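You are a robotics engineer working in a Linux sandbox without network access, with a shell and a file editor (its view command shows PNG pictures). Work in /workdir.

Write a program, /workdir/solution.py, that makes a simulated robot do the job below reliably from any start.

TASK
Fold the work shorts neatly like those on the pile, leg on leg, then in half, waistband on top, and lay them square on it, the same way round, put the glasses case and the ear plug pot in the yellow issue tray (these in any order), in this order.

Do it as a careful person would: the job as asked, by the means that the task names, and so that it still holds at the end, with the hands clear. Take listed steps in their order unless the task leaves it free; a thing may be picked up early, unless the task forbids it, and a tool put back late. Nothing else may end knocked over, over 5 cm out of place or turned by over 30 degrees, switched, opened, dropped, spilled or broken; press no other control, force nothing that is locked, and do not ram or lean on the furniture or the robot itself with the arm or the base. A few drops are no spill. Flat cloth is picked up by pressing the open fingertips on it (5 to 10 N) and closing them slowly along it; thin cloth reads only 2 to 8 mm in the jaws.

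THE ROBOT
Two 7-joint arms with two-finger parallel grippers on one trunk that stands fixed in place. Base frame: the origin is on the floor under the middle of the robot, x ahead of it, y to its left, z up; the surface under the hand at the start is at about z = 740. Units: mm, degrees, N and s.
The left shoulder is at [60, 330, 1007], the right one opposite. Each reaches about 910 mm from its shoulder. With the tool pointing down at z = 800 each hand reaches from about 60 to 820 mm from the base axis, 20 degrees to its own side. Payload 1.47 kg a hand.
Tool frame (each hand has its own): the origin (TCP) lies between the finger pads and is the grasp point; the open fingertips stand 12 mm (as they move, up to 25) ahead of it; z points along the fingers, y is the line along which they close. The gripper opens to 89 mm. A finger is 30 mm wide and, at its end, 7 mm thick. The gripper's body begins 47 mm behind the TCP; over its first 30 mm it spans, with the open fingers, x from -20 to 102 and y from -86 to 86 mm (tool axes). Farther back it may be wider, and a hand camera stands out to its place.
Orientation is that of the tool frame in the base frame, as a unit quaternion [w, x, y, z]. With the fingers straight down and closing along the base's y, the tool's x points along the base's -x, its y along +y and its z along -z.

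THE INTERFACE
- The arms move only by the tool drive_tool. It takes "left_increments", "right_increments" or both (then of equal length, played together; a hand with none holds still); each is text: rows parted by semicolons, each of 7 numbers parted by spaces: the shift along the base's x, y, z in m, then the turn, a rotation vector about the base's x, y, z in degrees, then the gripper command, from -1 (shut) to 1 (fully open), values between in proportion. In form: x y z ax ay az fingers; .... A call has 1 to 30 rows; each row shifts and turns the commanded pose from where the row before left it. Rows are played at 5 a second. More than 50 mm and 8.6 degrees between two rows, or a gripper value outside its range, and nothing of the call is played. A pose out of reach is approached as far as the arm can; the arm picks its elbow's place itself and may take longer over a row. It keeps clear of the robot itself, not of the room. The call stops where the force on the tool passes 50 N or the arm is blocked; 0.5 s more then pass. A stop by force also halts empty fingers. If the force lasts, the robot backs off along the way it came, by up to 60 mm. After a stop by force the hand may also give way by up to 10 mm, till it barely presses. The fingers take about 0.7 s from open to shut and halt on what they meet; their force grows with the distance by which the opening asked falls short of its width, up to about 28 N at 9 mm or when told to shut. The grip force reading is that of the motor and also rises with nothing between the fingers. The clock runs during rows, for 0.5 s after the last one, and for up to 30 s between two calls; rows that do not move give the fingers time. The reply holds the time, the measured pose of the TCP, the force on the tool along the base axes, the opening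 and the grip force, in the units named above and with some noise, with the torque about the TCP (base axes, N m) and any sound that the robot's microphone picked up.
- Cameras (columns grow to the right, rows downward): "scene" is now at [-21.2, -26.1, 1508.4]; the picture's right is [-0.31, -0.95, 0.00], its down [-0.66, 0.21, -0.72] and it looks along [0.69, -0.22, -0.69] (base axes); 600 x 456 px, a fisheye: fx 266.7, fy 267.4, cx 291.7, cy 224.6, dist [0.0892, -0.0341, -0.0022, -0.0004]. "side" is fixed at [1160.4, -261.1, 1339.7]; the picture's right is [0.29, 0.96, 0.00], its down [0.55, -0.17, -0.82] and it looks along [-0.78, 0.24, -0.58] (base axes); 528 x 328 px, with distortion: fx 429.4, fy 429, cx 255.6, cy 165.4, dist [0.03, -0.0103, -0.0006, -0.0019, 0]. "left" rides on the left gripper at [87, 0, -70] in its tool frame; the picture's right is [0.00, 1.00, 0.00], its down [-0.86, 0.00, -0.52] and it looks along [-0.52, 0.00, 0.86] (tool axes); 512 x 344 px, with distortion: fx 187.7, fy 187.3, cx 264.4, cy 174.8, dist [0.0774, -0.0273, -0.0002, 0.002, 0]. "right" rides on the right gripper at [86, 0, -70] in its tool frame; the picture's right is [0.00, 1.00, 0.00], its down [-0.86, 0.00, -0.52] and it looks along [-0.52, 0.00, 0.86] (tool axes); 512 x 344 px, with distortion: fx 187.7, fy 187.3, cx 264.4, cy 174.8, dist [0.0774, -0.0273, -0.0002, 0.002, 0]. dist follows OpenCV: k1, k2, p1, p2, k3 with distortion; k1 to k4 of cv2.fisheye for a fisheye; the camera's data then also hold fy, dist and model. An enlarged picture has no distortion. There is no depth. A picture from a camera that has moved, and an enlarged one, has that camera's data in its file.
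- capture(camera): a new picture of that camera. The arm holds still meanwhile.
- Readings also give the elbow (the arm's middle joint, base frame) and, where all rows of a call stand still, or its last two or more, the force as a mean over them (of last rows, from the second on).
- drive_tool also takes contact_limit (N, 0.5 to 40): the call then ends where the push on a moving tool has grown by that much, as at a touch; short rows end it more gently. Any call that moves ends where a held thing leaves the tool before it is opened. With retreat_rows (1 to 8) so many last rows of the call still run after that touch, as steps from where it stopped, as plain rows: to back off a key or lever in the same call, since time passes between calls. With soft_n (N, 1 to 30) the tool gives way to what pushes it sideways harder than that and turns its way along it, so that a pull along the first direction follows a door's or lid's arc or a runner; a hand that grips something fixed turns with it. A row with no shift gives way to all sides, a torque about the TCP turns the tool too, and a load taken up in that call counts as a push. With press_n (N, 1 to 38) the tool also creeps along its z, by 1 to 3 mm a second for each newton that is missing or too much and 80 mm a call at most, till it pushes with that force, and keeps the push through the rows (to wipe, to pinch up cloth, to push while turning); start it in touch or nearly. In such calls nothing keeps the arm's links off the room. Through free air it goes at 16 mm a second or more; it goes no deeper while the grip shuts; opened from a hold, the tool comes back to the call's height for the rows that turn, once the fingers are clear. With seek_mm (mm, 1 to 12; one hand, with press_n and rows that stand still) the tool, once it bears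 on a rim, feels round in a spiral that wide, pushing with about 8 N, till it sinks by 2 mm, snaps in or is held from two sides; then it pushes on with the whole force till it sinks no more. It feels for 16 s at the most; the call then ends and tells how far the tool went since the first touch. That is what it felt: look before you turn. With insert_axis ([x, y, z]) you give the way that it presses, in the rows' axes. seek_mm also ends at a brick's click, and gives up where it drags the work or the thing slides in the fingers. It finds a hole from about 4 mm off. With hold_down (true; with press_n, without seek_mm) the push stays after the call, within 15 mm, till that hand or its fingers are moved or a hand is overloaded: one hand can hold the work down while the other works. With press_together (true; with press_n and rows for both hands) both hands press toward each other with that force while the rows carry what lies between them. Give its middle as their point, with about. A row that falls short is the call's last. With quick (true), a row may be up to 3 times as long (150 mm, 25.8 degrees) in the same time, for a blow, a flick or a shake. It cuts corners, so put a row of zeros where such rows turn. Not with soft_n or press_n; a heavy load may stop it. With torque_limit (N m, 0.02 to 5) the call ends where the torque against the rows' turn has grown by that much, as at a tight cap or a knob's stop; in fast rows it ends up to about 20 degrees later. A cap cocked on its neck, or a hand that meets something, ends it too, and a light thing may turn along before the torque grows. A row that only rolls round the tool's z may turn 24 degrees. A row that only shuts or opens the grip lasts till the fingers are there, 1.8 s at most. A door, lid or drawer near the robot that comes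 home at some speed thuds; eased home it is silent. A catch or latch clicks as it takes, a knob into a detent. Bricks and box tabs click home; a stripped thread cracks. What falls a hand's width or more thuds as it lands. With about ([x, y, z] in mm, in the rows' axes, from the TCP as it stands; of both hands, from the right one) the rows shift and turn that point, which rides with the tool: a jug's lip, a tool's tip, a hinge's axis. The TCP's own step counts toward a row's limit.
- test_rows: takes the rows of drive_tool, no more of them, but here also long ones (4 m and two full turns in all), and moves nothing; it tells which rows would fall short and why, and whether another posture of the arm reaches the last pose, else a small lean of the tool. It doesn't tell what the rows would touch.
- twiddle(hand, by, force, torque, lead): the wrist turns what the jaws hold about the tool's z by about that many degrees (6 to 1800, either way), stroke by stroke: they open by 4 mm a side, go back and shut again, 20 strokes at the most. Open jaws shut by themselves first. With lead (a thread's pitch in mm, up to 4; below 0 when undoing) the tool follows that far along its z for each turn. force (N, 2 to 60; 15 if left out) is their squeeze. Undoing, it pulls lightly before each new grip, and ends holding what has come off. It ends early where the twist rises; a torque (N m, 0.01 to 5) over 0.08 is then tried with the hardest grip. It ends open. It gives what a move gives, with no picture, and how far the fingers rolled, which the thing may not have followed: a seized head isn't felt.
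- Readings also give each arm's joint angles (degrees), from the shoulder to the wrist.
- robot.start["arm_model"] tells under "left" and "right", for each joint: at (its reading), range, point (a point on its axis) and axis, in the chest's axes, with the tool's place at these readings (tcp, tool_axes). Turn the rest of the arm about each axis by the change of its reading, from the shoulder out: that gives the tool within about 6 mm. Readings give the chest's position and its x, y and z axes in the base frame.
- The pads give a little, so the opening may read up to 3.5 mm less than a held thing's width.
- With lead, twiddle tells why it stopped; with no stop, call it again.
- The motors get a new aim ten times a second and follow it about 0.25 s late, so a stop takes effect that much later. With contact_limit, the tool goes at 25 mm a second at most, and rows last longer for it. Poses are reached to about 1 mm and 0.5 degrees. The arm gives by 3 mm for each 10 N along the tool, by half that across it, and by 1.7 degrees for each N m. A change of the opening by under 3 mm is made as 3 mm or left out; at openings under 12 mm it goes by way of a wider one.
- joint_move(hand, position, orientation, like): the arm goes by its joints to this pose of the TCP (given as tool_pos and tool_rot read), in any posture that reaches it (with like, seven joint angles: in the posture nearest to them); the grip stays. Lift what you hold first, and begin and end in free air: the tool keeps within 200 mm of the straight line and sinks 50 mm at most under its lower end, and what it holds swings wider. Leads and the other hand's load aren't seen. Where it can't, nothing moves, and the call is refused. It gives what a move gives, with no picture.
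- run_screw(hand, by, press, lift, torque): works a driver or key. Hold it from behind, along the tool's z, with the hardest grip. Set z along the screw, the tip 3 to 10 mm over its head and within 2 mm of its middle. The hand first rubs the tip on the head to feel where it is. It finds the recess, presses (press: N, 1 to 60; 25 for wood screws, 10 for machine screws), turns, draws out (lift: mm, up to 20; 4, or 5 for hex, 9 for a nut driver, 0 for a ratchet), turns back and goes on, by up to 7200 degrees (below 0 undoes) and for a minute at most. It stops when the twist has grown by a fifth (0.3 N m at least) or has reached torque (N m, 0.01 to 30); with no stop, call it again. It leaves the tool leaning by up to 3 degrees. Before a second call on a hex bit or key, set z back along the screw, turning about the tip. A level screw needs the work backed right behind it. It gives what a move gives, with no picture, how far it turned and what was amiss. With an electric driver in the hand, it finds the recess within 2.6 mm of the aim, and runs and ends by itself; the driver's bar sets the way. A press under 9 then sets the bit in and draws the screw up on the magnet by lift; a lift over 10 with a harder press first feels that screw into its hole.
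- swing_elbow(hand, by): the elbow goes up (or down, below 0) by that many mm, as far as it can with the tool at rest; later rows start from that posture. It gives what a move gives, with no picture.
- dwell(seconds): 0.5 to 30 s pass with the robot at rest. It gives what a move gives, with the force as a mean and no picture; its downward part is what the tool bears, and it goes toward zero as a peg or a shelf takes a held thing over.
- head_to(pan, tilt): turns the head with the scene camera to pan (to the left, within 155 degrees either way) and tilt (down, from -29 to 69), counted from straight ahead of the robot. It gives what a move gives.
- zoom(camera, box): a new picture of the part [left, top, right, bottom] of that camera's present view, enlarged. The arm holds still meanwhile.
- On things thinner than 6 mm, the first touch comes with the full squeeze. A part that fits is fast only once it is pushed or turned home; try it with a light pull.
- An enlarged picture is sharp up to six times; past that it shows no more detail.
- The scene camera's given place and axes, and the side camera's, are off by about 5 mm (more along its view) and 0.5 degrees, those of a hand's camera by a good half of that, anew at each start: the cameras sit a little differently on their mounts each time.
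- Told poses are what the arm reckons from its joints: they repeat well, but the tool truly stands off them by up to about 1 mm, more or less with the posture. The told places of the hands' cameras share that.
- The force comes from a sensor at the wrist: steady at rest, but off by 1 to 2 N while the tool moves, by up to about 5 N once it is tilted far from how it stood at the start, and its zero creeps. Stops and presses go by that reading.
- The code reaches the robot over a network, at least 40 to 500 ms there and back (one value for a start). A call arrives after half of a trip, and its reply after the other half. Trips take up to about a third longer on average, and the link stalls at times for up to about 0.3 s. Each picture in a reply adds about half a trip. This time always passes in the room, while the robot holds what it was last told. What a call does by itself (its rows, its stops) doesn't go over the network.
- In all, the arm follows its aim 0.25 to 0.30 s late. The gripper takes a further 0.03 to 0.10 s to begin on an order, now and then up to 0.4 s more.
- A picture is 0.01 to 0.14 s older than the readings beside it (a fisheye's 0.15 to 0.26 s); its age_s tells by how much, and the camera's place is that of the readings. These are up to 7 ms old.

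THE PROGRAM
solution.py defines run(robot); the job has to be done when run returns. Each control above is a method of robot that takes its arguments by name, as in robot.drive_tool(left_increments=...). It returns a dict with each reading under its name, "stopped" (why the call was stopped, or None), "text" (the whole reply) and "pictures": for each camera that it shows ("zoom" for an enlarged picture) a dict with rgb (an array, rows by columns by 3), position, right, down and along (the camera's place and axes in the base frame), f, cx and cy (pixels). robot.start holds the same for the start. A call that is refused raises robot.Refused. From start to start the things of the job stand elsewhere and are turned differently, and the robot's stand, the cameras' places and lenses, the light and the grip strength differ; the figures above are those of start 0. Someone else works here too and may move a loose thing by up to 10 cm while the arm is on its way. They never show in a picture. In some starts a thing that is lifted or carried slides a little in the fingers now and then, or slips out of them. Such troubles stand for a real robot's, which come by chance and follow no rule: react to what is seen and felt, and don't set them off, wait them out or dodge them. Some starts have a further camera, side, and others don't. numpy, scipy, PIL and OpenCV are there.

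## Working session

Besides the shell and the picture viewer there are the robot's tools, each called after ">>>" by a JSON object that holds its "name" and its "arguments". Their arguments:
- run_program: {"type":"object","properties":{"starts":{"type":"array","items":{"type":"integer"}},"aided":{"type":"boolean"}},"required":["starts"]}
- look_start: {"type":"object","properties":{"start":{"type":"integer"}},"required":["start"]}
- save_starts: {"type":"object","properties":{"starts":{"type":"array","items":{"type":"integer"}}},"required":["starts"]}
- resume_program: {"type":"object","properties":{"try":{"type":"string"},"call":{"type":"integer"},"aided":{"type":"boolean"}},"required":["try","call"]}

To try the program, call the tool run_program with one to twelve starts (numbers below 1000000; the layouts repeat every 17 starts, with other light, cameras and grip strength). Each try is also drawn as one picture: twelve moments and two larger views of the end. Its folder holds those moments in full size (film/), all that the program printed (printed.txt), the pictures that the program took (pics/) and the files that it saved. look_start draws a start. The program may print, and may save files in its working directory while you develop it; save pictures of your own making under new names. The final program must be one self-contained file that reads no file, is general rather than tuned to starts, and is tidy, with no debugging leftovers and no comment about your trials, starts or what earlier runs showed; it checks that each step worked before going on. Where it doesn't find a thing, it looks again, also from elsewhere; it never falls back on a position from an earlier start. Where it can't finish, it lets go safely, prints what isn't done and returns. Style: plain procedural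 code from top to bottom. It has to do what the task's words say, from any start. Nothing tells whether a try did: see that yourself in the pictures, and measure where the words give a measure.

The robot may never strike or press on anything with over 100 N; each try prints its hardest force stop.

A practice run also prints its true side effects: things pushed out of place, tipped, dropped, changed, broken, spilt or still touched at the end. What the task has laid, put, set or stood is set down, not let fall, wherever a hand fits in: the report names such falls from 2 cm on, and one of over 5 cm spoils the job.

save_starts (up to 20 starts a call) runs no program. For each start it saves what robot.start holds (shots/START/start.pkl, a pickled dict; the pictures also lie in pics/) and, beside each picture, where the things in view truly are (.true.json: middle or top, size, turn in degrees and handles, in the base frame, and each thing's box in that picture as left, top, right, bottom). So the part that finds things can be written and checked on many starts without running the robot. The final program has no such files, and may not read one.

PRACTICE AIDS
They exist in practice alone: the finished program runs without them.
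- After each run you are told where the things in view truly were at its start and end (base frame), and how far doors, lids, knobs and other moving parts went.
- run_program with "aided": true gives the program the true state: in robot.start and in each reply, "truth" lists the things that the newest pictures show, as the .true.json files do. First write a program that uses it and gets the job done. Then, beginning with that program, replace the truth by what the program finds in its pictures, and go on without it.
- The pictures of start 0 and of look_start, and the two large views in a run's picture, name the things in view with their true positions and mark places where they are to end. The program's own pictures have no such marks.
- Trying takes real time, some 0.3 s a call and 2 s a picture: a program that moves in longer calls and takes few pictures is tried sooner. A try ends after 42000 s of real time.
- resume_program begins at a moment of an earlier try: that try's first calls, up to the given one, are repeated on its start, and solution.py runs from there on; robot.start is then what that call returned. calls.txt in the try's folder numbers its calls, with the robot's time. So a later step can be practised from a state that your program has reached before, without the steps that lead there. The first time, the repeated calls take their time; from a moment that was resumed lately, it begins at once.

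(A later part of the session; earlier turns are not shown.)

View /workdir/pics/m0.png

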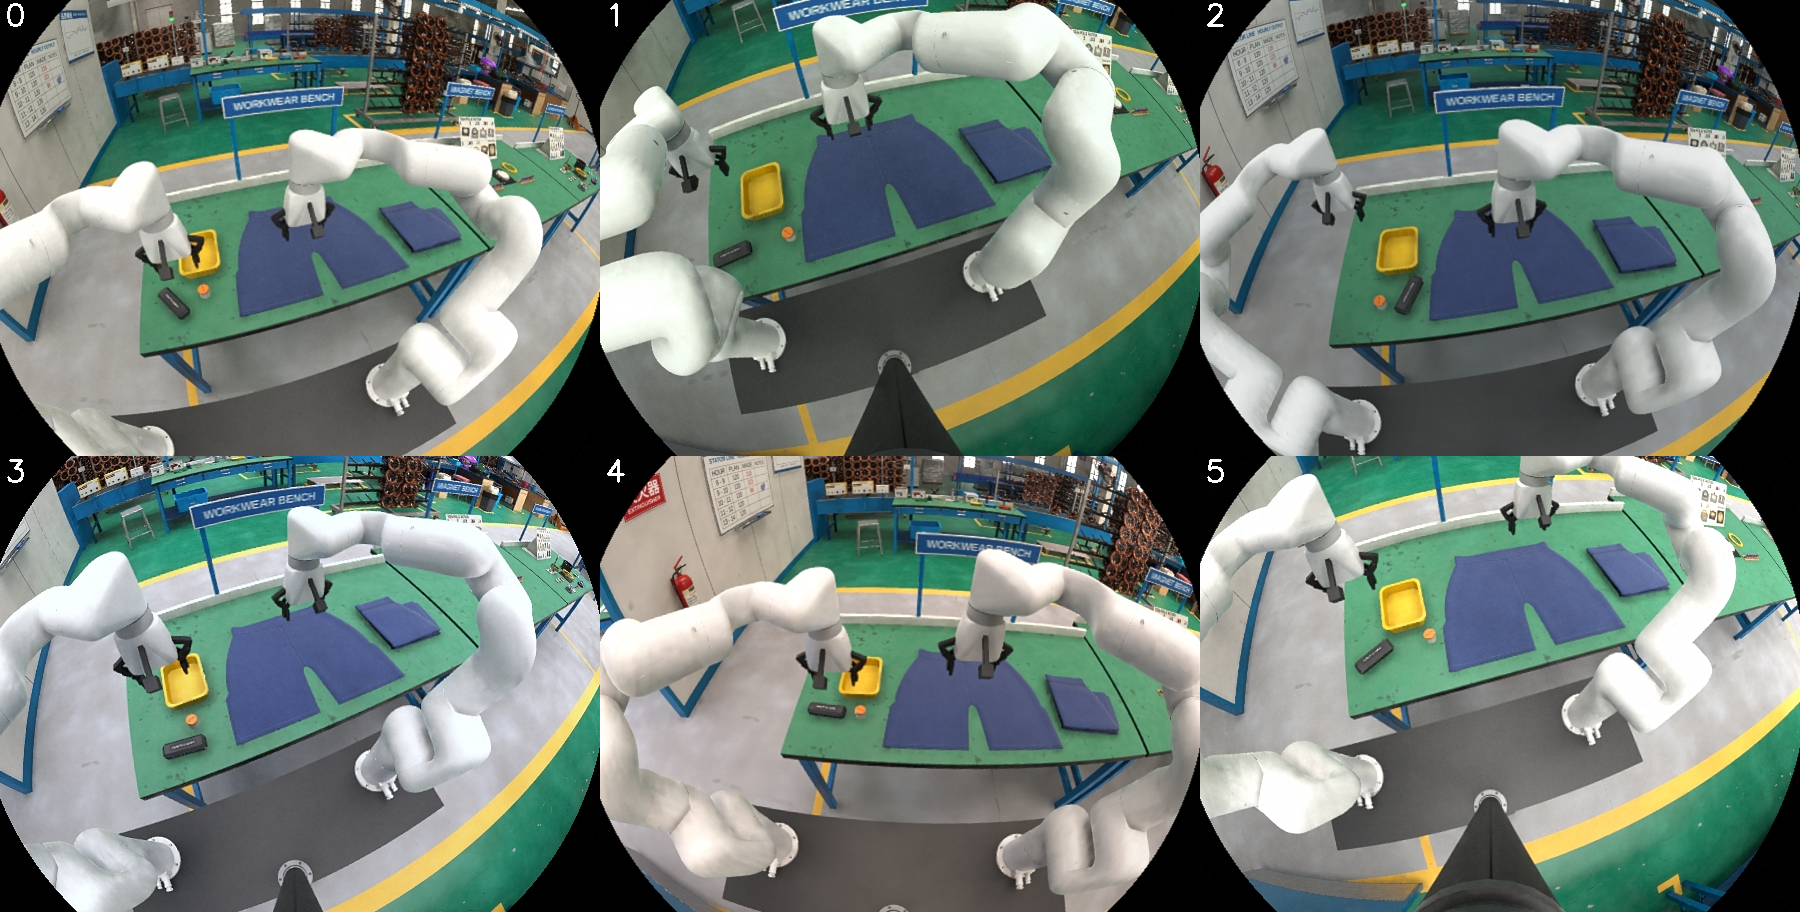

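View /workdir/pics/m1.png

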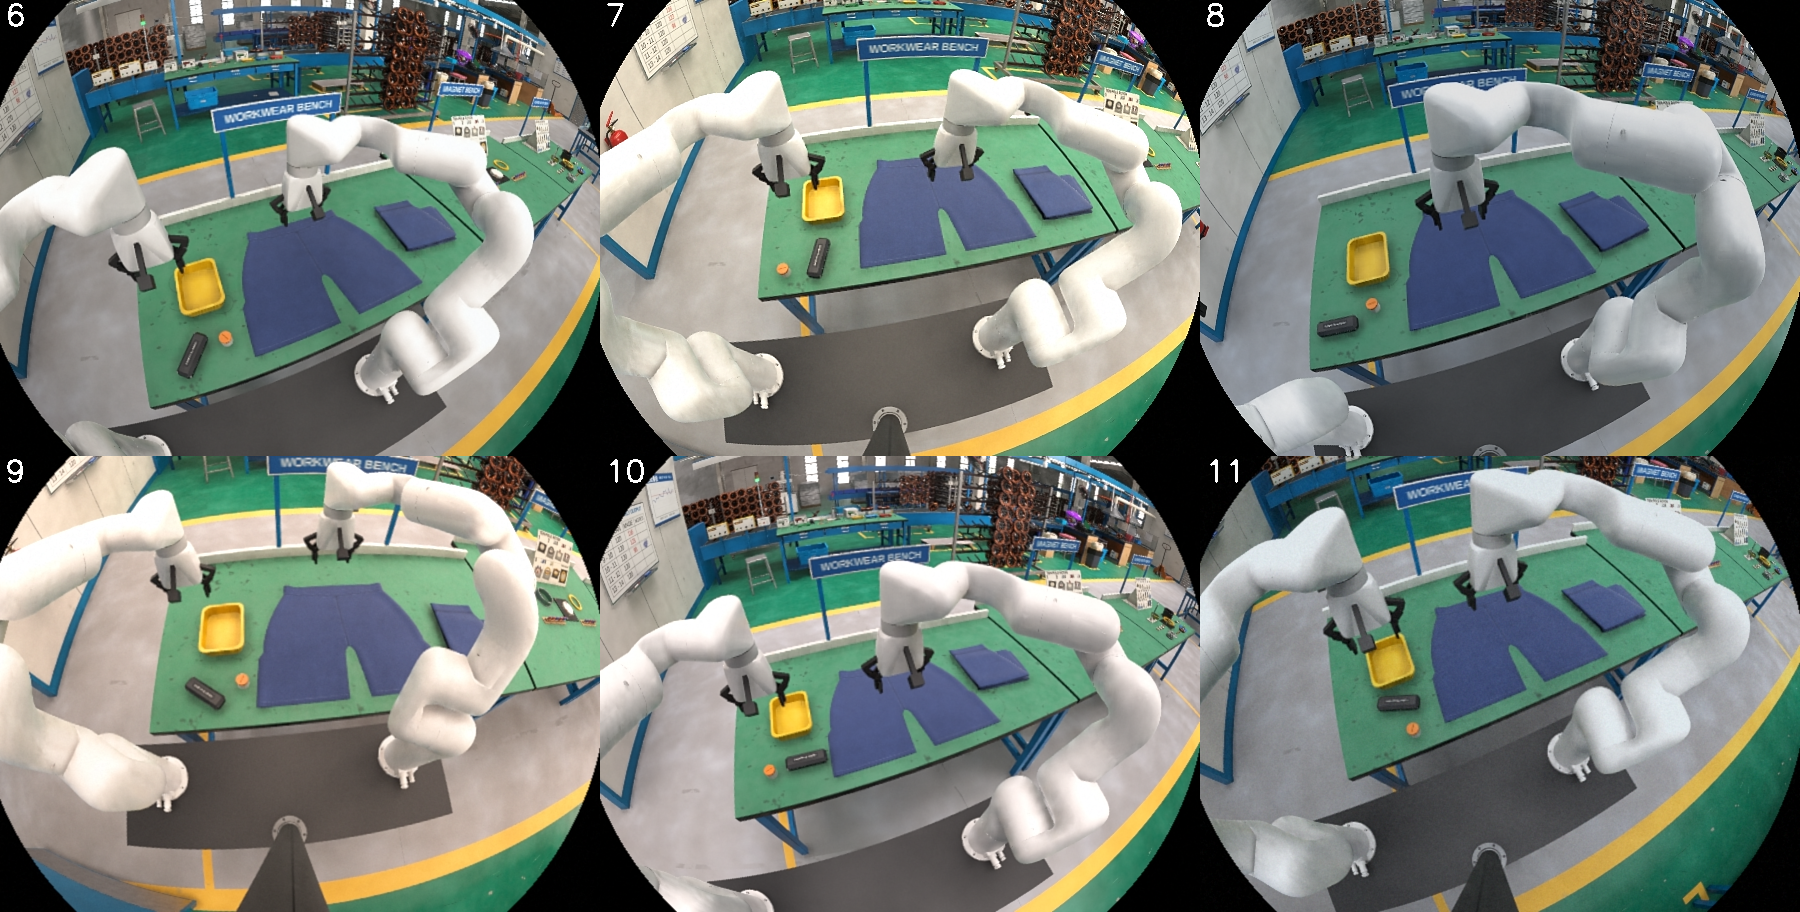

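```bash
ls /workdir /workdir/pics
```

```text
/workdir:
pics
shots
start0

/workdir/pics:
m0.png
m1.png
m2.png
```

```bash
mkdir -p /workdir/dev; cd /workdir; cat > dev/lib.py <<'E'
import pickle,json,numpy as np,cv2
def load(i): return pickle.load(open(f'/workdir/shots/{i}/start.pkl','rb'))
def loadpic(path):
    p=json.load(open(path[:-4]+'.json'))
    p={k:(np.array(v) if isinstance(v,list) else v) for k,v in p.items()}
    p['rgb']=cv2.imread(path)[:,:,::-1].copy()
    return p
def project(p,P):
    d=np.asarray(P,float)-p['position']
    x=d@p['right'];y=d@p['down'];z=d@p['along']
    k=p.get('dist');m=p.get('model')
    if m=='fisheye':
        r=np.hypot(x,y)+1e-9;t=np.arctan2(r,z);t2=t*t
        s=t*(1+t2*(k[0]+t2*(k[1]+t2*(k[2]+t2*k[3]))))/r
        u,v=x*s,y*s;ok=t<1.25
    else:
        ok=z>1;z=np.maximum(z,1);u,v=x/z,y/z
        if k is not None:
            r2=u*u+v*v;ok&=r2<3.0;s=1+r2*(k[0]+r2*(k[1]+r2*k[4]))
            u,v=u*s+2*k[2]*u*v+k[3]*(r2+2*u*u),v*s+k[2]*(r2+2*v*v)+2*k[3]*u*v
    return np.where(ok,p['cx']+p['f']*u,-1e4),np.where(ok,p['cy']+p.get('fy',p['f'])*v,-1e4)
def top(p,z,x0,x1,y0,y1,res=1.0,grid=50):
    xs=np.arange(x1,x0,-res);ys=np.arange(y1,y0,-res)
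    X,Y=np.meshgrid(xs,ys,indexing='ij')
    u,v=project(p,np.stack([X,Y,np.full_like(X,z,dtype=float)],-1))
    im=cv2.remap(p['rgb'],u.astype('f'),v.astype('f'),cv2.INTER_CUBIC)[:,:,::-1].copy()
    if grid:
        for x in range(int(np.ceil(x0/grid))*grid,int(x1),grid):
            r=int((x1-x)/res);cv2.putText(im,str(x),(0,r+4),0,.4,(255,255,255),1)
            for y in range(int(np.ceil(y0/grid))*grid,int(y1),grid):
                cv2.circle(im,(int((y1-y)/res),r),1,(255,255,255),-1)
        for y in range(int(np.ceil(y0/grid))*grid,int(y1),grid):
            cv2.putText(im,str(y),(int((y1-y)/res)-15,12),0,.4,(255,255,255),1)
    return im
E
python3 - <<'E'
import sys;sys.path.insert(0,'dev')
from lib import *
s=load(1)
cv2.imwrite('pics/t1.png',top(s['pictures']['scene'],745,150,950,-1050,500,1.0))
E
```

```text
(no output)
```

View /workdir/pics/t1.png

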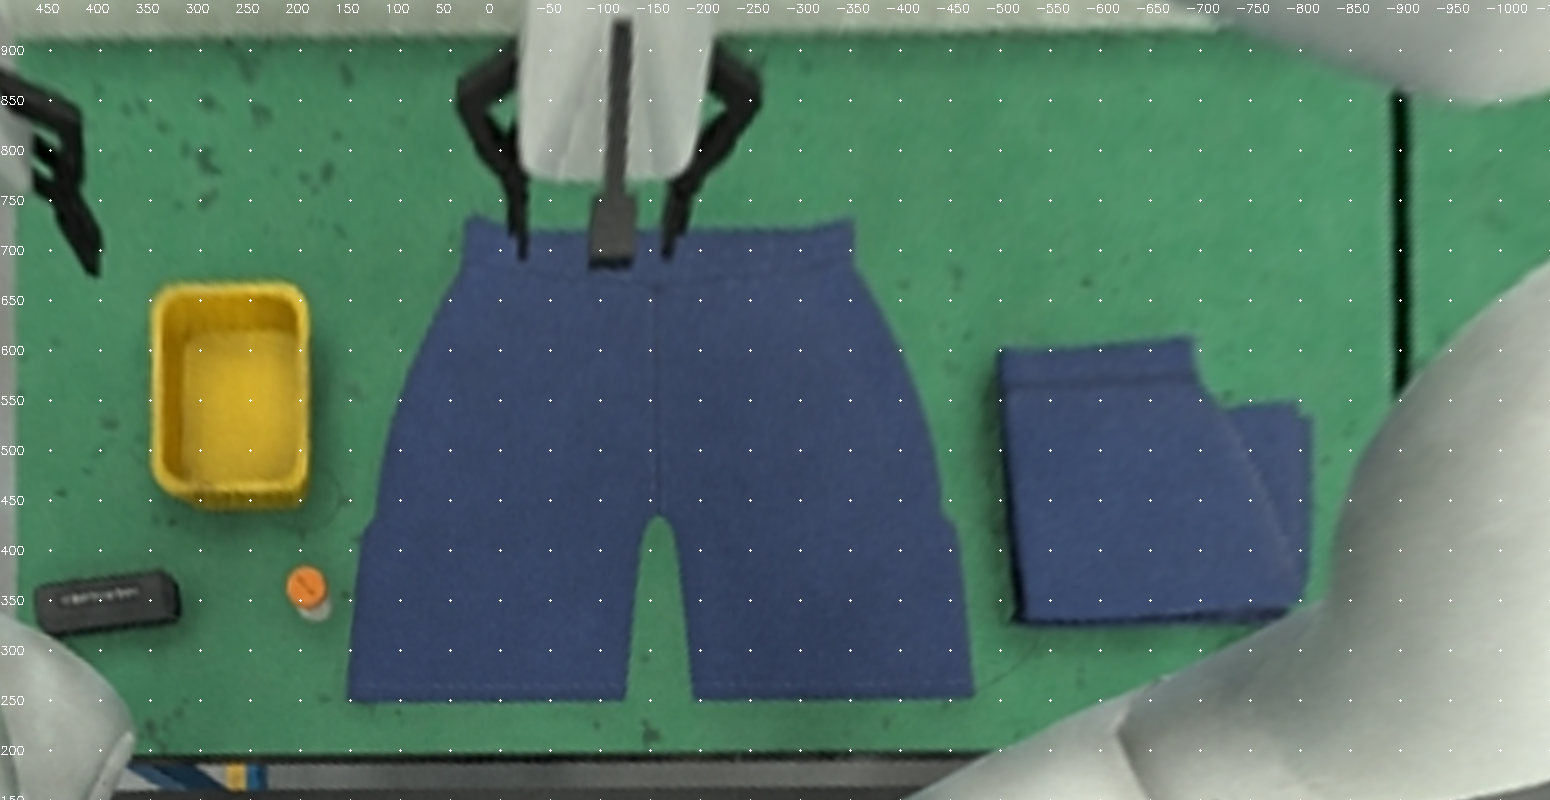

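>>> {"name": "look_start", "arguments": {"start": 1}}

```text
t: 0.0
left_tool_pos: [460.2, 324.4, 997.7]
left_tool_rot: [0.0, 0.0, 1.0, 0.0]
left_contact_force: [0.0, 0.0, 0.0]
left_ft_torque: [0.0, 0.0, 0.0]
left_finger_gap: 88.7
left_finger_force: 0.1
left_joint angles: [-62.5, -27.0, 54.3, 125.9, 22.8, 72.0, 161.2]
left_elbow: [48.9, 215.8, 1282.0]
right_tool_pos: [458.3, -65.1, 1007.8]
right_tool_rot: [0.0, 0.0, 1.0, 0.0]
right_contact_force: [0.0, 0.0, 0.0]
right_ft_torque: [0.0, 0.0, 0.0]
right_finger_gap: 88.7
right_finger_force: 0.1
right_joint angles: [28.3, 0.3, 5.4, 109.9, 0.0, 69.9, -146.3]
right_elbow: [105.0, -300.1, 1300.1]
chest position: [-0.0, -0.0, 1007.0]
chest axes: [[1.0, -0.0002, 0.0], [0.0002, 1.0, 0.0], [0.0, 0.0, 1.0]]
head pan, tilt: [-17.9, 64.8]
pictures: runs/002_start1/pics/000_scene.png, runs/002_start1/pics/000_right.png, runs/002_start1/pics/000_left.png, runs/002_start1/pics/000_side.png
```

```bash
cd /workdir; cat > dev/base.py <<'E'
import numpy as np, cv2
from scipy.spatial.transform import Rotation as Rot, Slerp

S = {}
GRIP = {"left": 1.0, "right": 1.0}
DOWN = Rot.from_quat([0, 1, 0, 0])

def keep(r):
    S.update({k: v for k, v in r.items() if k != "pictures"})
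    return r
def pos(h): return np.array(S[h + "_tool_pos"], float)
def rot(h):
    w, x, y, z = S[h + "_tool_rot"]
    return Rot.from_quat([x, y, z, w])
def ori(yaw=0, lean=0, toward=0):
    t = np.radians(toward)
    return Rot.from_rotvec(np.radians(lean) * np.array([np.sin(t), -np.cos(t), 0])) * Rot.from_euler("z", yaw, degrees=True) * DOWN
def rows(h, way, step=40, turn=8):
    p, q, out = pos(h), rot(h), []
    for w in way:
        p1 = np.array(w[0], float); q1 = w[1] if len(w) > 1 and w[1] is not None else q
        rv = np.degrees((q1 * q.inv()).as_rotvec())
        n = int(max(1, np.ceil(np.linalg.norm(p1 - p) / step), np.ceil(np.linalg.norm(rv) / turn)))
        out += [[*((p1 - p) / n / 1000), *(rv / n), GRIP[h]]] * n
        p, q = p1, q1
    return out
def text(rs): return "; ".join(" ".join("%.5f" % v for v in r) for r in rs)
def play(robot, h, rs, **kw):
    for i in range(0, len(rs), 30):
        r = keep(robot.drive_tool(**{h + "_increments": text(rs[i:i + 30])}, **kw))
        if r["stopped"]: break
    return r
def move(robot, h, *way, step=40, turn=8, **kw):
    return play(robot, h, rows(h, way, step, turn), **kw)
def fingers(robot, h, g, n=1, hold=0, **kw):
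    rs = [[0] * 6 + [v] for v in np.linspace(GRIP[h], g, n + 1)[1:]] + [[0] * 6 + [g]] * hold
    GRIP[h] = g
    return play(robot, h, rs, **kw)
def say(tag, h="right"):
    print(tag, "t", S["t"], S[h + "_tool_pos"], "F", S[h + "_contact_force"], "gap", S[h + "_finger_gap"], "gf", S[h + "_finger_force"], "stop", S["stopped"], flush=True)
def truth(r, name="blue work shorts"):
    t = r.get("truth") or []
    if isinstance(t, dict): t = t["things"]
    for a in t:
        if a["name"] == name: return a
E
cat > dev/e1.py <<'E'
def run(robot):
    keep(robot.start)
    sh = truth(robot.start); print(sh)
    O = np.array([sh["own_corners"][0][0], sh["centre"][1], 0.0])
    h = "right"
    r = move(robot, h, (O + [130, -480, 1000], ori(0))); print(r["text"]); print(r.keys(), list(r["pictures"]))
    robot.capture(camera="right")
    move(robot, h, (O + [-20, -480, 900], ori(0, 15, 0)))
    robot.capture(camera="right")
    move(robot, h, (O + [220, -250, 900], ori(-90, 10, -90)))
    robot.capture(camera="right")
    GRIP[h] = -1
    move(robot, h, (O + [220, -450, 850], ori(0)))
    r = move(robot, h, (O + [220, -450, 740], ori(0)), step=5, contact_limit=3); say("pile"); print(r["text"])
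    move(robot, h, (O + [220, -450, 850], ori(0)))
    move(robot, h, (O + [20, -450, 850], ori(0)), (O + [20, -450, 790]))
    r = move(robot, h, (O + [20, -450, 740], ori(0)), step=5, contact_limit=3); say("table")
    move(robot, h, (O + [20, -450, 850], ori(0)))
    GRIP[h] = 0.3
    P = O + [200, 245, 0]
    move(robot, h, (P + [0, 0, 850], ori(0)), (P + [0, 0, 785]))
    r = move(robot, h, (P + [0, 0, 740], ori(0)), step=5, contact_limit=3); say("cloth")
    robot.capture(camera="right")
    r = fingers(robot, h, 0.3, 1, 2, press_n=7); say("pressed"); print(r["text"])
    r = fingers(robot, h, -1, 10, 2, press_n=7); say("pinched"); print(r["text"])
    robot.capture(camera="right")
    move(robot, h, (P + [0, -20, 830]), step=20); say("lift")
    robot.capture(camera="right"); print(truth(robot.capture(camera="side")))
    move(robot, h, (P + [0, -100, 920]), (P + [0, -245, 970]), step=20); say("top")
    robot.capture(camera="scene"); print(truth(robot.capture(camera="side")))
    move(robot, h, (P + [0, -390, 900]), (P + [0, -480, 790]), step=20); say("down")
    robot.capture(camera="scene"); print(truth(robot.capture(camera="side")))
    fingers(robot, h, 0.3, 3)
    move(robot, h, (P + [0, -500, 1000]), (P + [0, -245, 1100])); say("up")
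    robot.capture(camera="right");robot.capture(camera="scene"); print(truth(robot.capture(camera="side")))
E
cat dev/base.py dev/e1.py > solution.py
```

```text
(no output)
```

>>> {"name": "run_program", "arguments": {"starts": [1], "aided": true}}

```text
start 1: the program crashed; ended at 20 s after 9 calls; force stops 0; side effects: none; picture: runs/003_start1/film.png
truly, at the start (base frame, mm): blue work shorts middle [488.0, -155.0, 743.0], its own corners (two of the hem, then the upper outer ends) [[250.0, 162.0, 747.0], [250.0, -472.0, 746.0], [729.0, -353.0, 747.0], [729.0, 39.0, 751.0]], the middle of its top edge [730.0, -155.0, 742.0], 100% lying open; glasses case middle [344.0, 396.0, 756.0], turned 7.0 degrees; yellow issue tray top [540.0, 265.0, 744.0], turned 0.0 degrees; ear plug pot middle [352.0, 194.0, 756.0], turned 43.0 degrees; issue tray middle [540.0, 265.0, 760.0], turned 0.0 degrees
truly, at the end (base frame, mm): blue work shorts middle [488.0, -155.0, 743.0], its own corners (two of the hem, then the upper outer ends) [[250.0, 162.0, 747.0], [250.0, -472.0, 746.0], [729.0, -353.0, 747.0], [729.0, 39.0, 751.0]], the middle of its top edge [730.0, -155.0, 742.0], 100% lying open; glasses case middle [344.0, 396.0, 756.0], turned 7.0 degrees; yellow issue tray top [540.0, 265.0, 744.0], turned 0.0 degrees; ear plug pot middle [352.0, 194.0, 756.0], turned 43.0 degrees; folded work shorts middle [460.0, -652.0, 764.0], turned -86.0 degrees; folded work shorts middle [443.0, -664.0, 748.0], turned -88.0 degrees; issue tray middle [540.0, 265.0, 760.0], turned 0.0 degrees
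ead pan, tilt: [-17.9, 64.8]
dict_keys(['stopped', 'text', 't', 'left_tool_pos', 'left_tool_rot', 'left_contact_force', 'left_ft_torque', 'left_finger_gap', 'left_finger_force', 'left_joint angles', 'left_elbow', 'right_tool_pos', 'right_tool_rot', 'right_contact_force', 'right_ft_torque', 'right_finger_gap', 'right_finger_force', 'right_joint angles', 'right_elbow', "right joints allow a turn about the tool's z of", 'chest position', 'chest axes', 'head pan, tilt', 'truth', 'pictures']) []
pile t 18.5 [470.1, -605.7, 796.0] F [-0.1, 0.5, 0.3] gap 0.0 gf 22.8 stop stopped in row 13 (right hand): the force on the tool changed by as much as was asked; the commanded pose now lies on the row's line, as far along as the tool got
t: 18.5
left_tool_pos: [460.1, 324.4, 997.7]
left_tool_rot: [0.0, 0.0, 1.0, 0.0]
left_contact_force: [0.0, 0.0, -0.2]
left_ft_torque: [0.0, -0.01, 0.01]
left_finger_gap: 88.7
left_finger_force: 0.1
left_joint angles: [-62.5, -27.0, 54.3, 125.9, 22.8, 72.0, 161.2]
left_elbow: [48.9, 215.8, 1282.0]
right_tool_pos: [470.1, -605.7, 796.0]
right_tool_rot: [0.0, 0.0, 1.0, -0.001]
right_contact_force: [-0.1, 0.5, 0.3]
right_ft_torque: [-0.07, 0.0, 0.0]
right_finger_gap: 0.0
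right_finger_force: 22.8
right_joint angles: [77.4, -92.1, -83.7, 116.2, -89.2, 96.6, -166.4]
right_elbow: [46.9, -627.1, 1001.8]
right joints allow a turn about the tool's z of: [340.0, 0.0]
chest position: [-0.0, -0.0, 1007.0]
chest axes: [[1.0, 0.0, 0.0], [0.0, 1.0, 0.0], [0.0, 0.0, 1.0]]
head pan, tilt: [-17.9, 64.8]
stopped in row 13 (right hand): the force on the tool changed by as much as was asked; the commanded pose now lies on the row's line, as far along as the tool got
Traceback (most recent call last):
  File "solution.py", line 61, in run
    move(robot, h, (O + [20, -450, 850], ori(0)), (O + [20, -450, 790]))
    ~~~~^^^^^^^^^^^^^^^^^^^^^^^^^^^^^^^^^^^^^^^^^^^^^^^^^^^^^^^^^^^^^^^^
  File "solution.py", line 34, in move
    return play(robot, h, rows(h, way, step, turn), **kw)
                          ~~~~^^^^^^^^^^^^^^^^^^^^
  File "solution.py", line 22, in rows
    rv = np.degrees((q1 * q.inv()).as_rotvec())
                     ~~~^~~~~~~~~
TypeError: unsupported operand type(s) for *: 'float' and 'scipy.spatial.transform._rotation.Rotation'
```

```bash
cd /workdir; ls runs/003_start1 runs/003_start1/pics runs/003_start1/film; cat runs/003_start1/calls.txt | cut -c1-200; cat runs/003_start1/pics/*right.true.json | head -c 3000; python3 - <<'E'
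import sys,glob;sys.path.insert(0,'dev')
from lib import *
fs=sorted(glob.glob('runs/003_start1/pics/*right.png'))[1:]
ims=[cv2.resize(cv2.imread(f),None,fx=1.5,fy=1.5,interpolation=cv2.INTER_CUBIC) for f in fs]
print(fs)
t=top(loadpic(fs[0]),772,280,280+344*1.5/1.4,-900,-900+512*1.5/1.4,1/1.4)
t=cv2.resize(t,(768,516))
cv2.imwrite('pics/a.png',np.vstack([np.hstack(ims[:2]),np.hstack([ims[2],t])]))
E
```

```text
runs/003_start1:
calls.txt
film
film.png
pics
printed.txt
solution.py

runs/003_start1/film:
00_0s.png
01_0s.png
02_7s.png
03_7s.png
04_7s.png
05_7s.png
06_15s.png
07_15s.png
08_15s.png
09_15s.png
10_20s.png
11_20s.png

runs/003_start1/pics:
000_left.json
000_left.png
000_right.json
000_right.png
000_scene.json
000_scene.png
000_side.json
000_side.png
002_right.json
002_right.png
005_right.json
005_right.png
007_right.json
007_right.png
1 4.5 s drive_tool
2 4.8 s capture
3 7.4 s drive_tool
4 7.7 s capture
5 11.2 s drive_tool
6 11.7 s capture
7 15.1 s drive_tool
8 18.5 s drive_tool
9 19.7 s drive_tool
['runs/003_start1/pics/002_right.png', 'runs/003_start1/pics/005_right.png', 'runs/003_start1/pics/007_right.png']cat: 'runs/003_start1/pics/*right.true.json': No such file or directory
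```

View /workdir/pics/a.png

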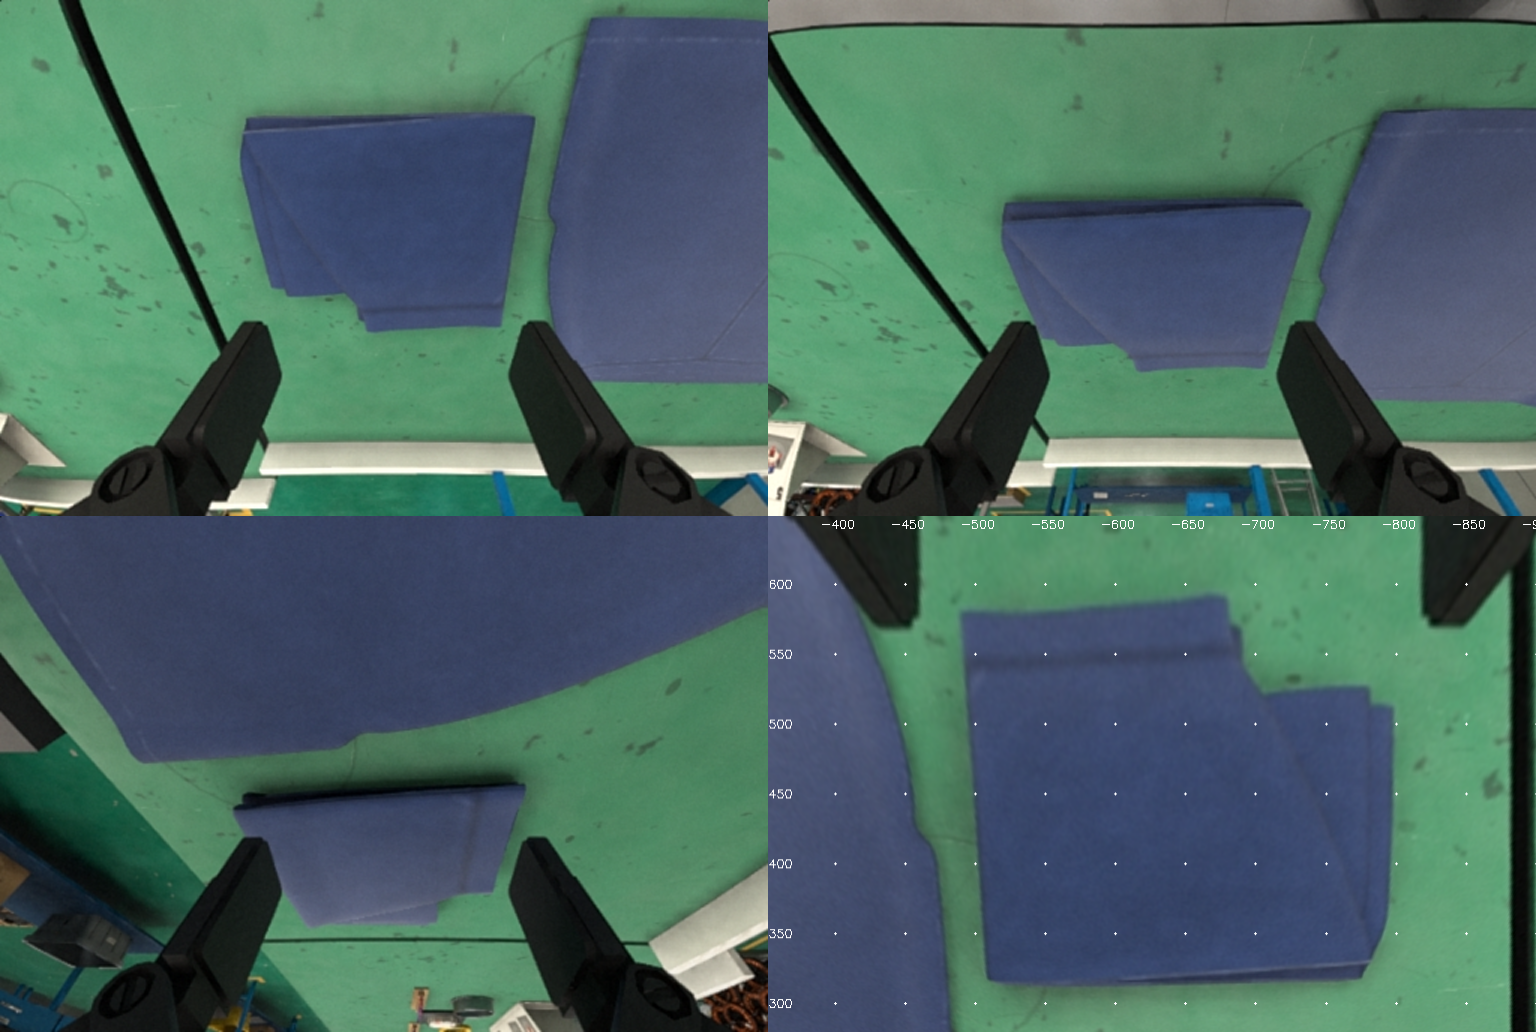

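```bash
cd /workdir; python3 - <<'E'
s=open('dev/base.py').read()
s=s.replace("    for w in way:\n","    for w in way:\n        if not isinstance(w, tuple): w = (w,)\n")
open('dev/base.py','w').write(s)
s=open('dev/e1.py').read()
s=s.replace('''r = move(robot, h, (O + [130, -480, 1000], ori(0))); print(r["text"]); print(r.keys(), list(r["pictures"]))
    robot.capture(camera="right")''','''r = move(robot, h, (O + [130, -480, 1000], ori(0)))
    print(robot.capture(camera="right")["truth"])''')
s=s.replace('''    move(robot, h, (O + [-20, -480, 900], ori(0, 15, 0)))
    robot.capture(camera="right")
    move(robot, h, (O + [220, -250, 900], ori(-90, 10, -90)))
    robot.capture(camera="right")
''','').replace('; print(r["text"])','')
open('dev/e1.py','w').write(s)
E
cat dev/base.py dev/e1.py > solution.py
```

```text
(no output)
```

>>> {"name": "run_program", "arguments": {"starts": [1], "aided": true}}

```text
start 1: the program ran to its end; ended at 51 s after 28 calls; force stops 0; side effects: none; picture: runs/004_start1/film.png
truly, at the start (base frame, mm): blue work shorts middle [488.0, -155.0, 743.0], its own corners (two of the hem, then the upper outer ends) [[250.0, 162.0, 747.0], [250.0, -472.0, 746.0], [729.0, -353.0, 747.0], [729.0, 39.0, 751.0]], the middle of its top edge [730.0, -155.0, 742.0], 100% lying open; glasses case middle [344.0, 396.0, 756.0], turned 7.0 degrees; yellow issue tray top [540.0, 265.0, 744.0], turned 0.0 degrees; ear plug pot middle [352.0, 194.0, 756.0], turned 43.0 degrees; issue tray middle [540.0, 265.0, 760.0], turned 0.0 degrees
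truly, at the end (base frame, mm): blue work shorts middle [486.0, -273.0, 748.0], its own corners (two of the hem, then the upper outer ends) [[493.0, -239.0, 759.0], [253.0, -459.0, 743.0], [723.0, -340.0, 745.0], [549.0, -156.0, 766.0]], the middle of its top edge [719.0, -165.0, 766.0], 49% lying open; glasses case middle [344.0, 396.0, 756.0], turned 7.0 degrees; yellow issue tray top [540.0, 265.0, 744.0], turned 0.0 degrees; ear plug pot middle [352.0, 194.0, 756.0], turned 43.0 degrees; issue tray middle [540.0, 265.0, 760.0], turned 0.0 degrees
.0, 40.0], 'yaw': 0.0, 'tilt': 0, 'foot_top_z': [740.0, 780.0]}]
pile t 10.9 [470.2, -605.2, 796.1] F [-0.1, 1.1, 0.2] gap 0.0 gf 22.7 stop stopped in row 13 (right hand): the force on the tool changed by as much as was asked; the commanded pose now lies on the row's line, as far along as the tool got
table t 15.9 [272.3, -602.4, 811.4] F [-0.2, 0.4, 0.6] gap 0.0 gf 22.1 stop None
cloth t 24.0 [450.4, 89.7, 764.3] F [0.1, 0.4, 1.4] gap 58.0 gf 0.1 stop stopped in row 7 (right hand): the force on the tool changed by as much as was asked; the commanded pose now lies on the row's line, as far along as the tool got
pressed t 25.8 [450.3, 89.7, 763.8] F [0.1, 0.1, 7.1] gap 58.3 gf 1.1 stop None
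pinched t 30.9 [450.8, 90.5, 767.8] F [-0.2, -0.2, 6.6] gap 10.8 gf 27.9 stop None
lift t 33.0 [448.9, 68.9, 825.5] F [0.1, 0.1, -0.2] gap 10.1 gf 25.9 stop None
{'name': 'blue work shorts', 'centre': [487.0, -143.0, 748.0], 'corners': [[723.0, -341.0, 745.0], [720.0, 55.0, 749.0], [305.0, 171.0, 742.0], [254.0, -459.0, 744.0]], 'top_z': 818.0, 'own_corners': [[305.0, 171.0, 742.0], [254.0, -459.0, 744.0], [723.0, -341.0, 745.0], [720.0, 55.0, 749.0]], 'lies_open': 0.95, 'neck': [726.0, -142.0, 742.0]}
top t 37.7 [451.0, -154.4, 969.6] F [0.1, 0.5, -0.8] gap 10.1 gf 25.7 stop None
{'name': 'blue work shorts', 'centre': [487.0, -207.0, 781.0], 'corners': [[723.0, -340.0, 745.0], [684.0, -93.0, 743.0], [247.0, -176.0, 742.0], [254.0, -459.0, 744.0]], 'top_z': 962.0, 'own_corners': [[459.0, -75.0, 799.0], [254.0, -459.0, 744.0], [723.0, -340.0, 745.0], [561.0, -43.0, 747.0]], 'lies_open': 0.6, 'neck': [721.0, -140.0, 742.0]}
down t 42.8 [450.0, -390.5, 789.6] F [0.4, 1.2, -0.2] gap 10.1 gf 25.6 stop None
{'name': 'blue work shorts', 'centre': [486.0, -273.0, 748.0], 'corners': [[723.0, -340.0, 745.0], [722.0, -160.0, 758.0], [248.0, -176.0, 742.0], [253.0, -460.0, 743.0]], 'top_z': 788.0, 'own_corners': [[493.0, -240.0, 758.0], [253.0, -460.0, 743.0], [723.0, -340.0, 745.0], [549.0, -156.0, 766.0]], 'lies_open': 0.49, 'neck': [719.0, -166.0, 766.0]}
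up t 49.2 [450.3, -155.6, 1099.7] F [0.6, -0.6, -0.1] gap 57.6 gf 0.0 stop None
{'name': 'blue work shorts', 'centre': [486.0, -273.0, 748.0], 'corners': [[723.0, -340.0, 745.0], [722.0, -160.0, 758.0], [247.0, -176.0, 742.0], [253.0, -459.0, 743.0]], 'top_z': 787.0, 'own_corners': [[493.0, -239.0, 759.0], [253.0, -459.0, 743.0], [723.0, -340.0, 745.0], [549.0, -156.0, 766.0]], 'lies_open': 0.49, 'neck': [719.0, -165.0, 766.0]}
```

```bash
cd /workdir; cat runs/004*/printed.txt | cut -c1-1500
```

```text
{'name': 'blue work shorts', 'centre': [488.0, -155.0, 743.0], 'corners': [[729.0, -353.0, 747.0], [729.0, 39.0, 751.0], [250.0, 162.0, 747.0], [250.0, -472.0, 746.0]], 'top_z': 758.0, 'own_corners': [[250.0, 162.0, 747.0], [250.0, -472.0, 746.0], [729.0, -353.0, 747.0], [729.0, 39.0, 751.0]], 'lies_open': 1.0, 'neck': [730.0, -155.0, 742.0]}
[{'name': 'blue work shorts', 'centre': [488.0, -155.0, 743.0], 'corners': [[729.0, -353.0, 747.0], [729.0, 39.0, 751.0], [250.0, 162.0, 747.0], [250.0, -472.0, 746.0]], 'top_z': 758.0, 'own_corners': [[250.0, 162.0, 747.0], [250.0, -472.0, 746.0], [729.0, -353.0, 747.0], [729.0, 39.0, 751.0]], 'lies_open': 1.0, 'neck': [730.0, -155.0, 742.0]}, {'name': 'glasses case', 'centre': [344.0, 396.0, 756.0], 'size': [48.0, 140.0, 32.0], 'yaw': 7.0, 'tilt': 0, 'foot_top_z': [740.0, 772.0]}, {'name': 'yellow issue tray', 'top': [540.0, 265.0, 744.0], 'size': [170.0, 120.0], 'yaw': 0.0}, {'name': 'ear plug pot', 'centre': [352.0, 194.0, 756.0], 'size': [38.0, 38.0, 33.0], 'yaw': 43.0, 'tilt': 0, 'foot_top_z': [740.0, 773.0]}, {'name': 'folded work shorts', 'centre': [460.0, -652.0, 764.0], 'size': [317.0, 278.0, 16.0], 'yaw': -86.0, 'tilt': 0, 'foot_top_z': [756.0, 772.0]}, {'name': 'folded work shorts', 'centre': [443.0, -664.0, 748.0], 'size':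 [317.0, 278.0, 16.0], 'yaw': -88.0, 'tilt': 0, 'foot_top_z': [737.0, 758.0]}, {'name': 'issue tray', 'centre': [540.0, 265.0, 760.0], 'size': [190.0, 140.0, 40.0], 'yaw': 0.0, 'tilt': 0, 'foot_top_z': [740.0, 780.0]}]
pile t 10.9 [470.2, -605.2, 796.1] F [-0.1, 1.1, 0.2] gap 0.0 gf 22.7 stop stopped in row 13 (right hand): the force on the tool changed by as much as was asked; the commanded pose now lies on the row's line, as far along as the tool got
table t 15.9 [272.3, -602.4, 811.4] F [-0.2, 0.4, 0.6] gap 0.0 gf 22.1 stop None
cloth t 24.0 [450.4, 89.7, 764.3] F [0.1, 0.4, 1.4] gap 58.0 gf 0.1 stop stopped in row 7 (right hand): the force on the tool changed by as much as was asked; the commanded pose now lies on the row's line, as far along as the tool got
pressed t 25.8 [450.3, 89.7, 763.8] F [0.1, 0.1, 7.1] gap 58.3 gf 1.1 stop None
pinched t 30.9 [450.8, 90.5, 767.8] F [-0.2, -0.2, 6.6] gap 10.8 gf 27.9 stop None
lift t 33.0 [448.9, 68.9, 825.5] F [0.1, 0.1, -0.2] gap 10.1 gf 25.9 stop None
{'name': 'blue work shorts', 'centre': [487.0, -143.0, 748.0], 'corners': [[723.0, -341.0, 745.0], [720.0, 55.0, 749.0], [305.0, 171.0, 742.0], [254.0, -459.0, 744.0]], 'top_z': 818.0, 'own_corners': [[305.0, 171.0, 742.0], [254.0, -459.0, 744.0], [723.0, -341.0, 745.0], [720.0, 55.0, 749.0]], 'lies_open': 0.95, 'neck': [726.0, -142.0, 742.0]}
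top t 37.7 [451.0, -154.4, 969.6] F [0.1, 0.5, -0.8] gap 10.1 gf 25.7 stop None
{'name': 'blue work shorts', 'centre': [487.0, -207.0, 781.0], 'corners': [[723.0, -340.0, 745.0], [684.0, -93.0, 743.0], [247.0, -176.0, 742.0], [254.0, -459.0, 744.0]], 'top_z': 962.0, 'own_corners': [[459.0, -75.0, 799.0], [254.0, -459.0, 744.0], [723.0, -340.0, 745.0], [561.0, -43.0, 747.0]], 'lies_open': 0.6, 'neck': [721.0, -140.0, 742.0]}
down t 42.8 [450.0, -390.5, 789.6] F [0.4, 1.2, -0.2] gap 10.1 gf 25.6 stop None
{'name': 'blue work shorts', 'centre': [486.0, -273.0, 748.0], 'corners': [[723.0, -340.0, 745.0], [722.0, -160.0, 758.0], [248.0, -176.0, 742.0], [253.0, -460.0, 743.0]], 'top_z': 788.0, 'own_corners': [[493.0, -240.0, 758.0], [253.0, -460.0, 743.0], [723.0, -340.0, 745.0], [549.0, -156.0, 766.0]], 'lies_open': 0.49, 'neck': [719.0, -166.0, 766.0]}
up t 49.2 [450.3, -155.6, 1099.7] F [0.6, -0.6, -0.1] gap 57.6 gf 0.0 stop None
{'name': 'blue work shorts', 'centre': [486.0, -273.0, 748.0], 'corners': [[723.0, -340.0, 745.0], [722.0, -160.0, 758.0], [247.0, -176.0, 742.0], [253.0, -459.0, 743.0]], 'top_z': 787.0, 'own_corners': [[493.0, -239.0, 759.0], [253.0, -459.0, 743.0], [723.0, -340.0, 745.0], [549.0, -156.0, 766.0]], 'lies_open': 0.49, 'neck': [719.0, -165.0, 766.0]}
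```

View /workdir/runs/004_start1/film.png

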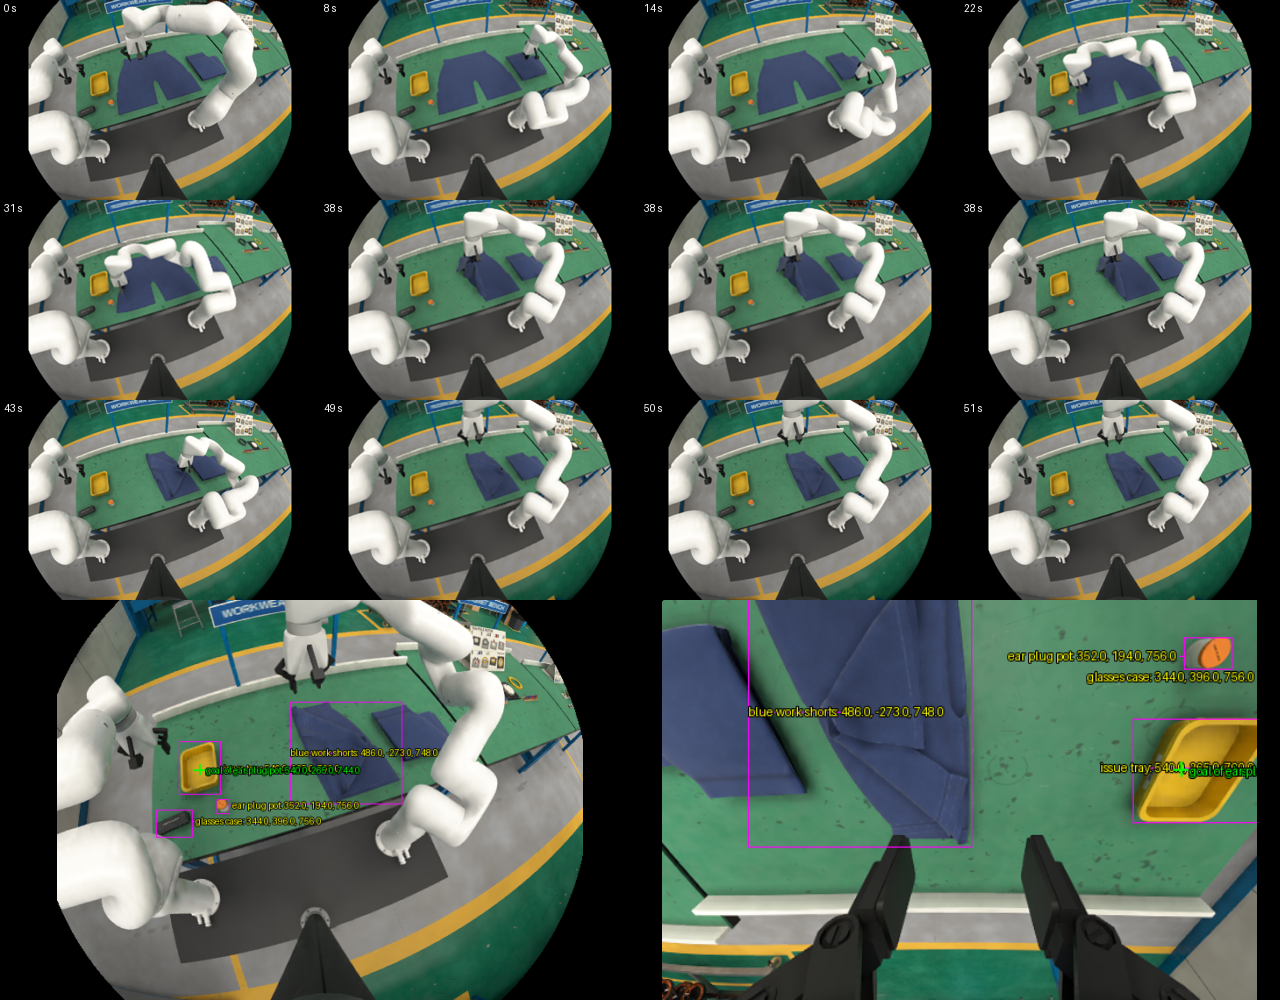

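```bash
cd /workdir; cat > dev/mont.py <<'E'
import sys,glob,cv2,numpy as np
# usage: mont.py run_prefix filter cols width
d=sorted(glob.glob(f'/workdir/runs/{sys.argv[1]}*'))
fs=[]
for dd in d:
    for pat in sys.argv[2].split(','): fs+=glob.glob(f'{dd}/pics/*{pat}*.png')
fs=sorted(set(f for f in fs if '/000_' not in f))
cols=int(sys.argv[3]) if len(sys.argv)>3 else 3; W=int(sys.argv[4]) if len(sys.argv)>4 else 512
H=int(W*0.68);ims=[]
for f in fs:
    im=cv2.imread(f);s=min(W/im.shape[1],H/im.shape[0]);im=cv2.resize(im,None,fx=s,fy=s,interpolation=cv2.INTER_AREA)
    c=np.zeros((H,W,3),'uint8');c[:im.shape[0],:im.shape[1]]=im[:H,:W]
    cv2.putText(c,f.split('/')[-3][:3]+' '+f.split('/')[-1][:-4],(3,16),0,.5,(0,255,255),1);ims.append(c)
while len(ims)%cols: ims.append(ims[0]*0)
cv2.imwrite('/workdir/pics/a.png',np.vstack([np.hstack(ims[i:i+cols]) for i in range(0,len(ims),cols)]))
print(len(fs))
E
python3 dev/mont.py 004 right,side 3
```

```text
9
```

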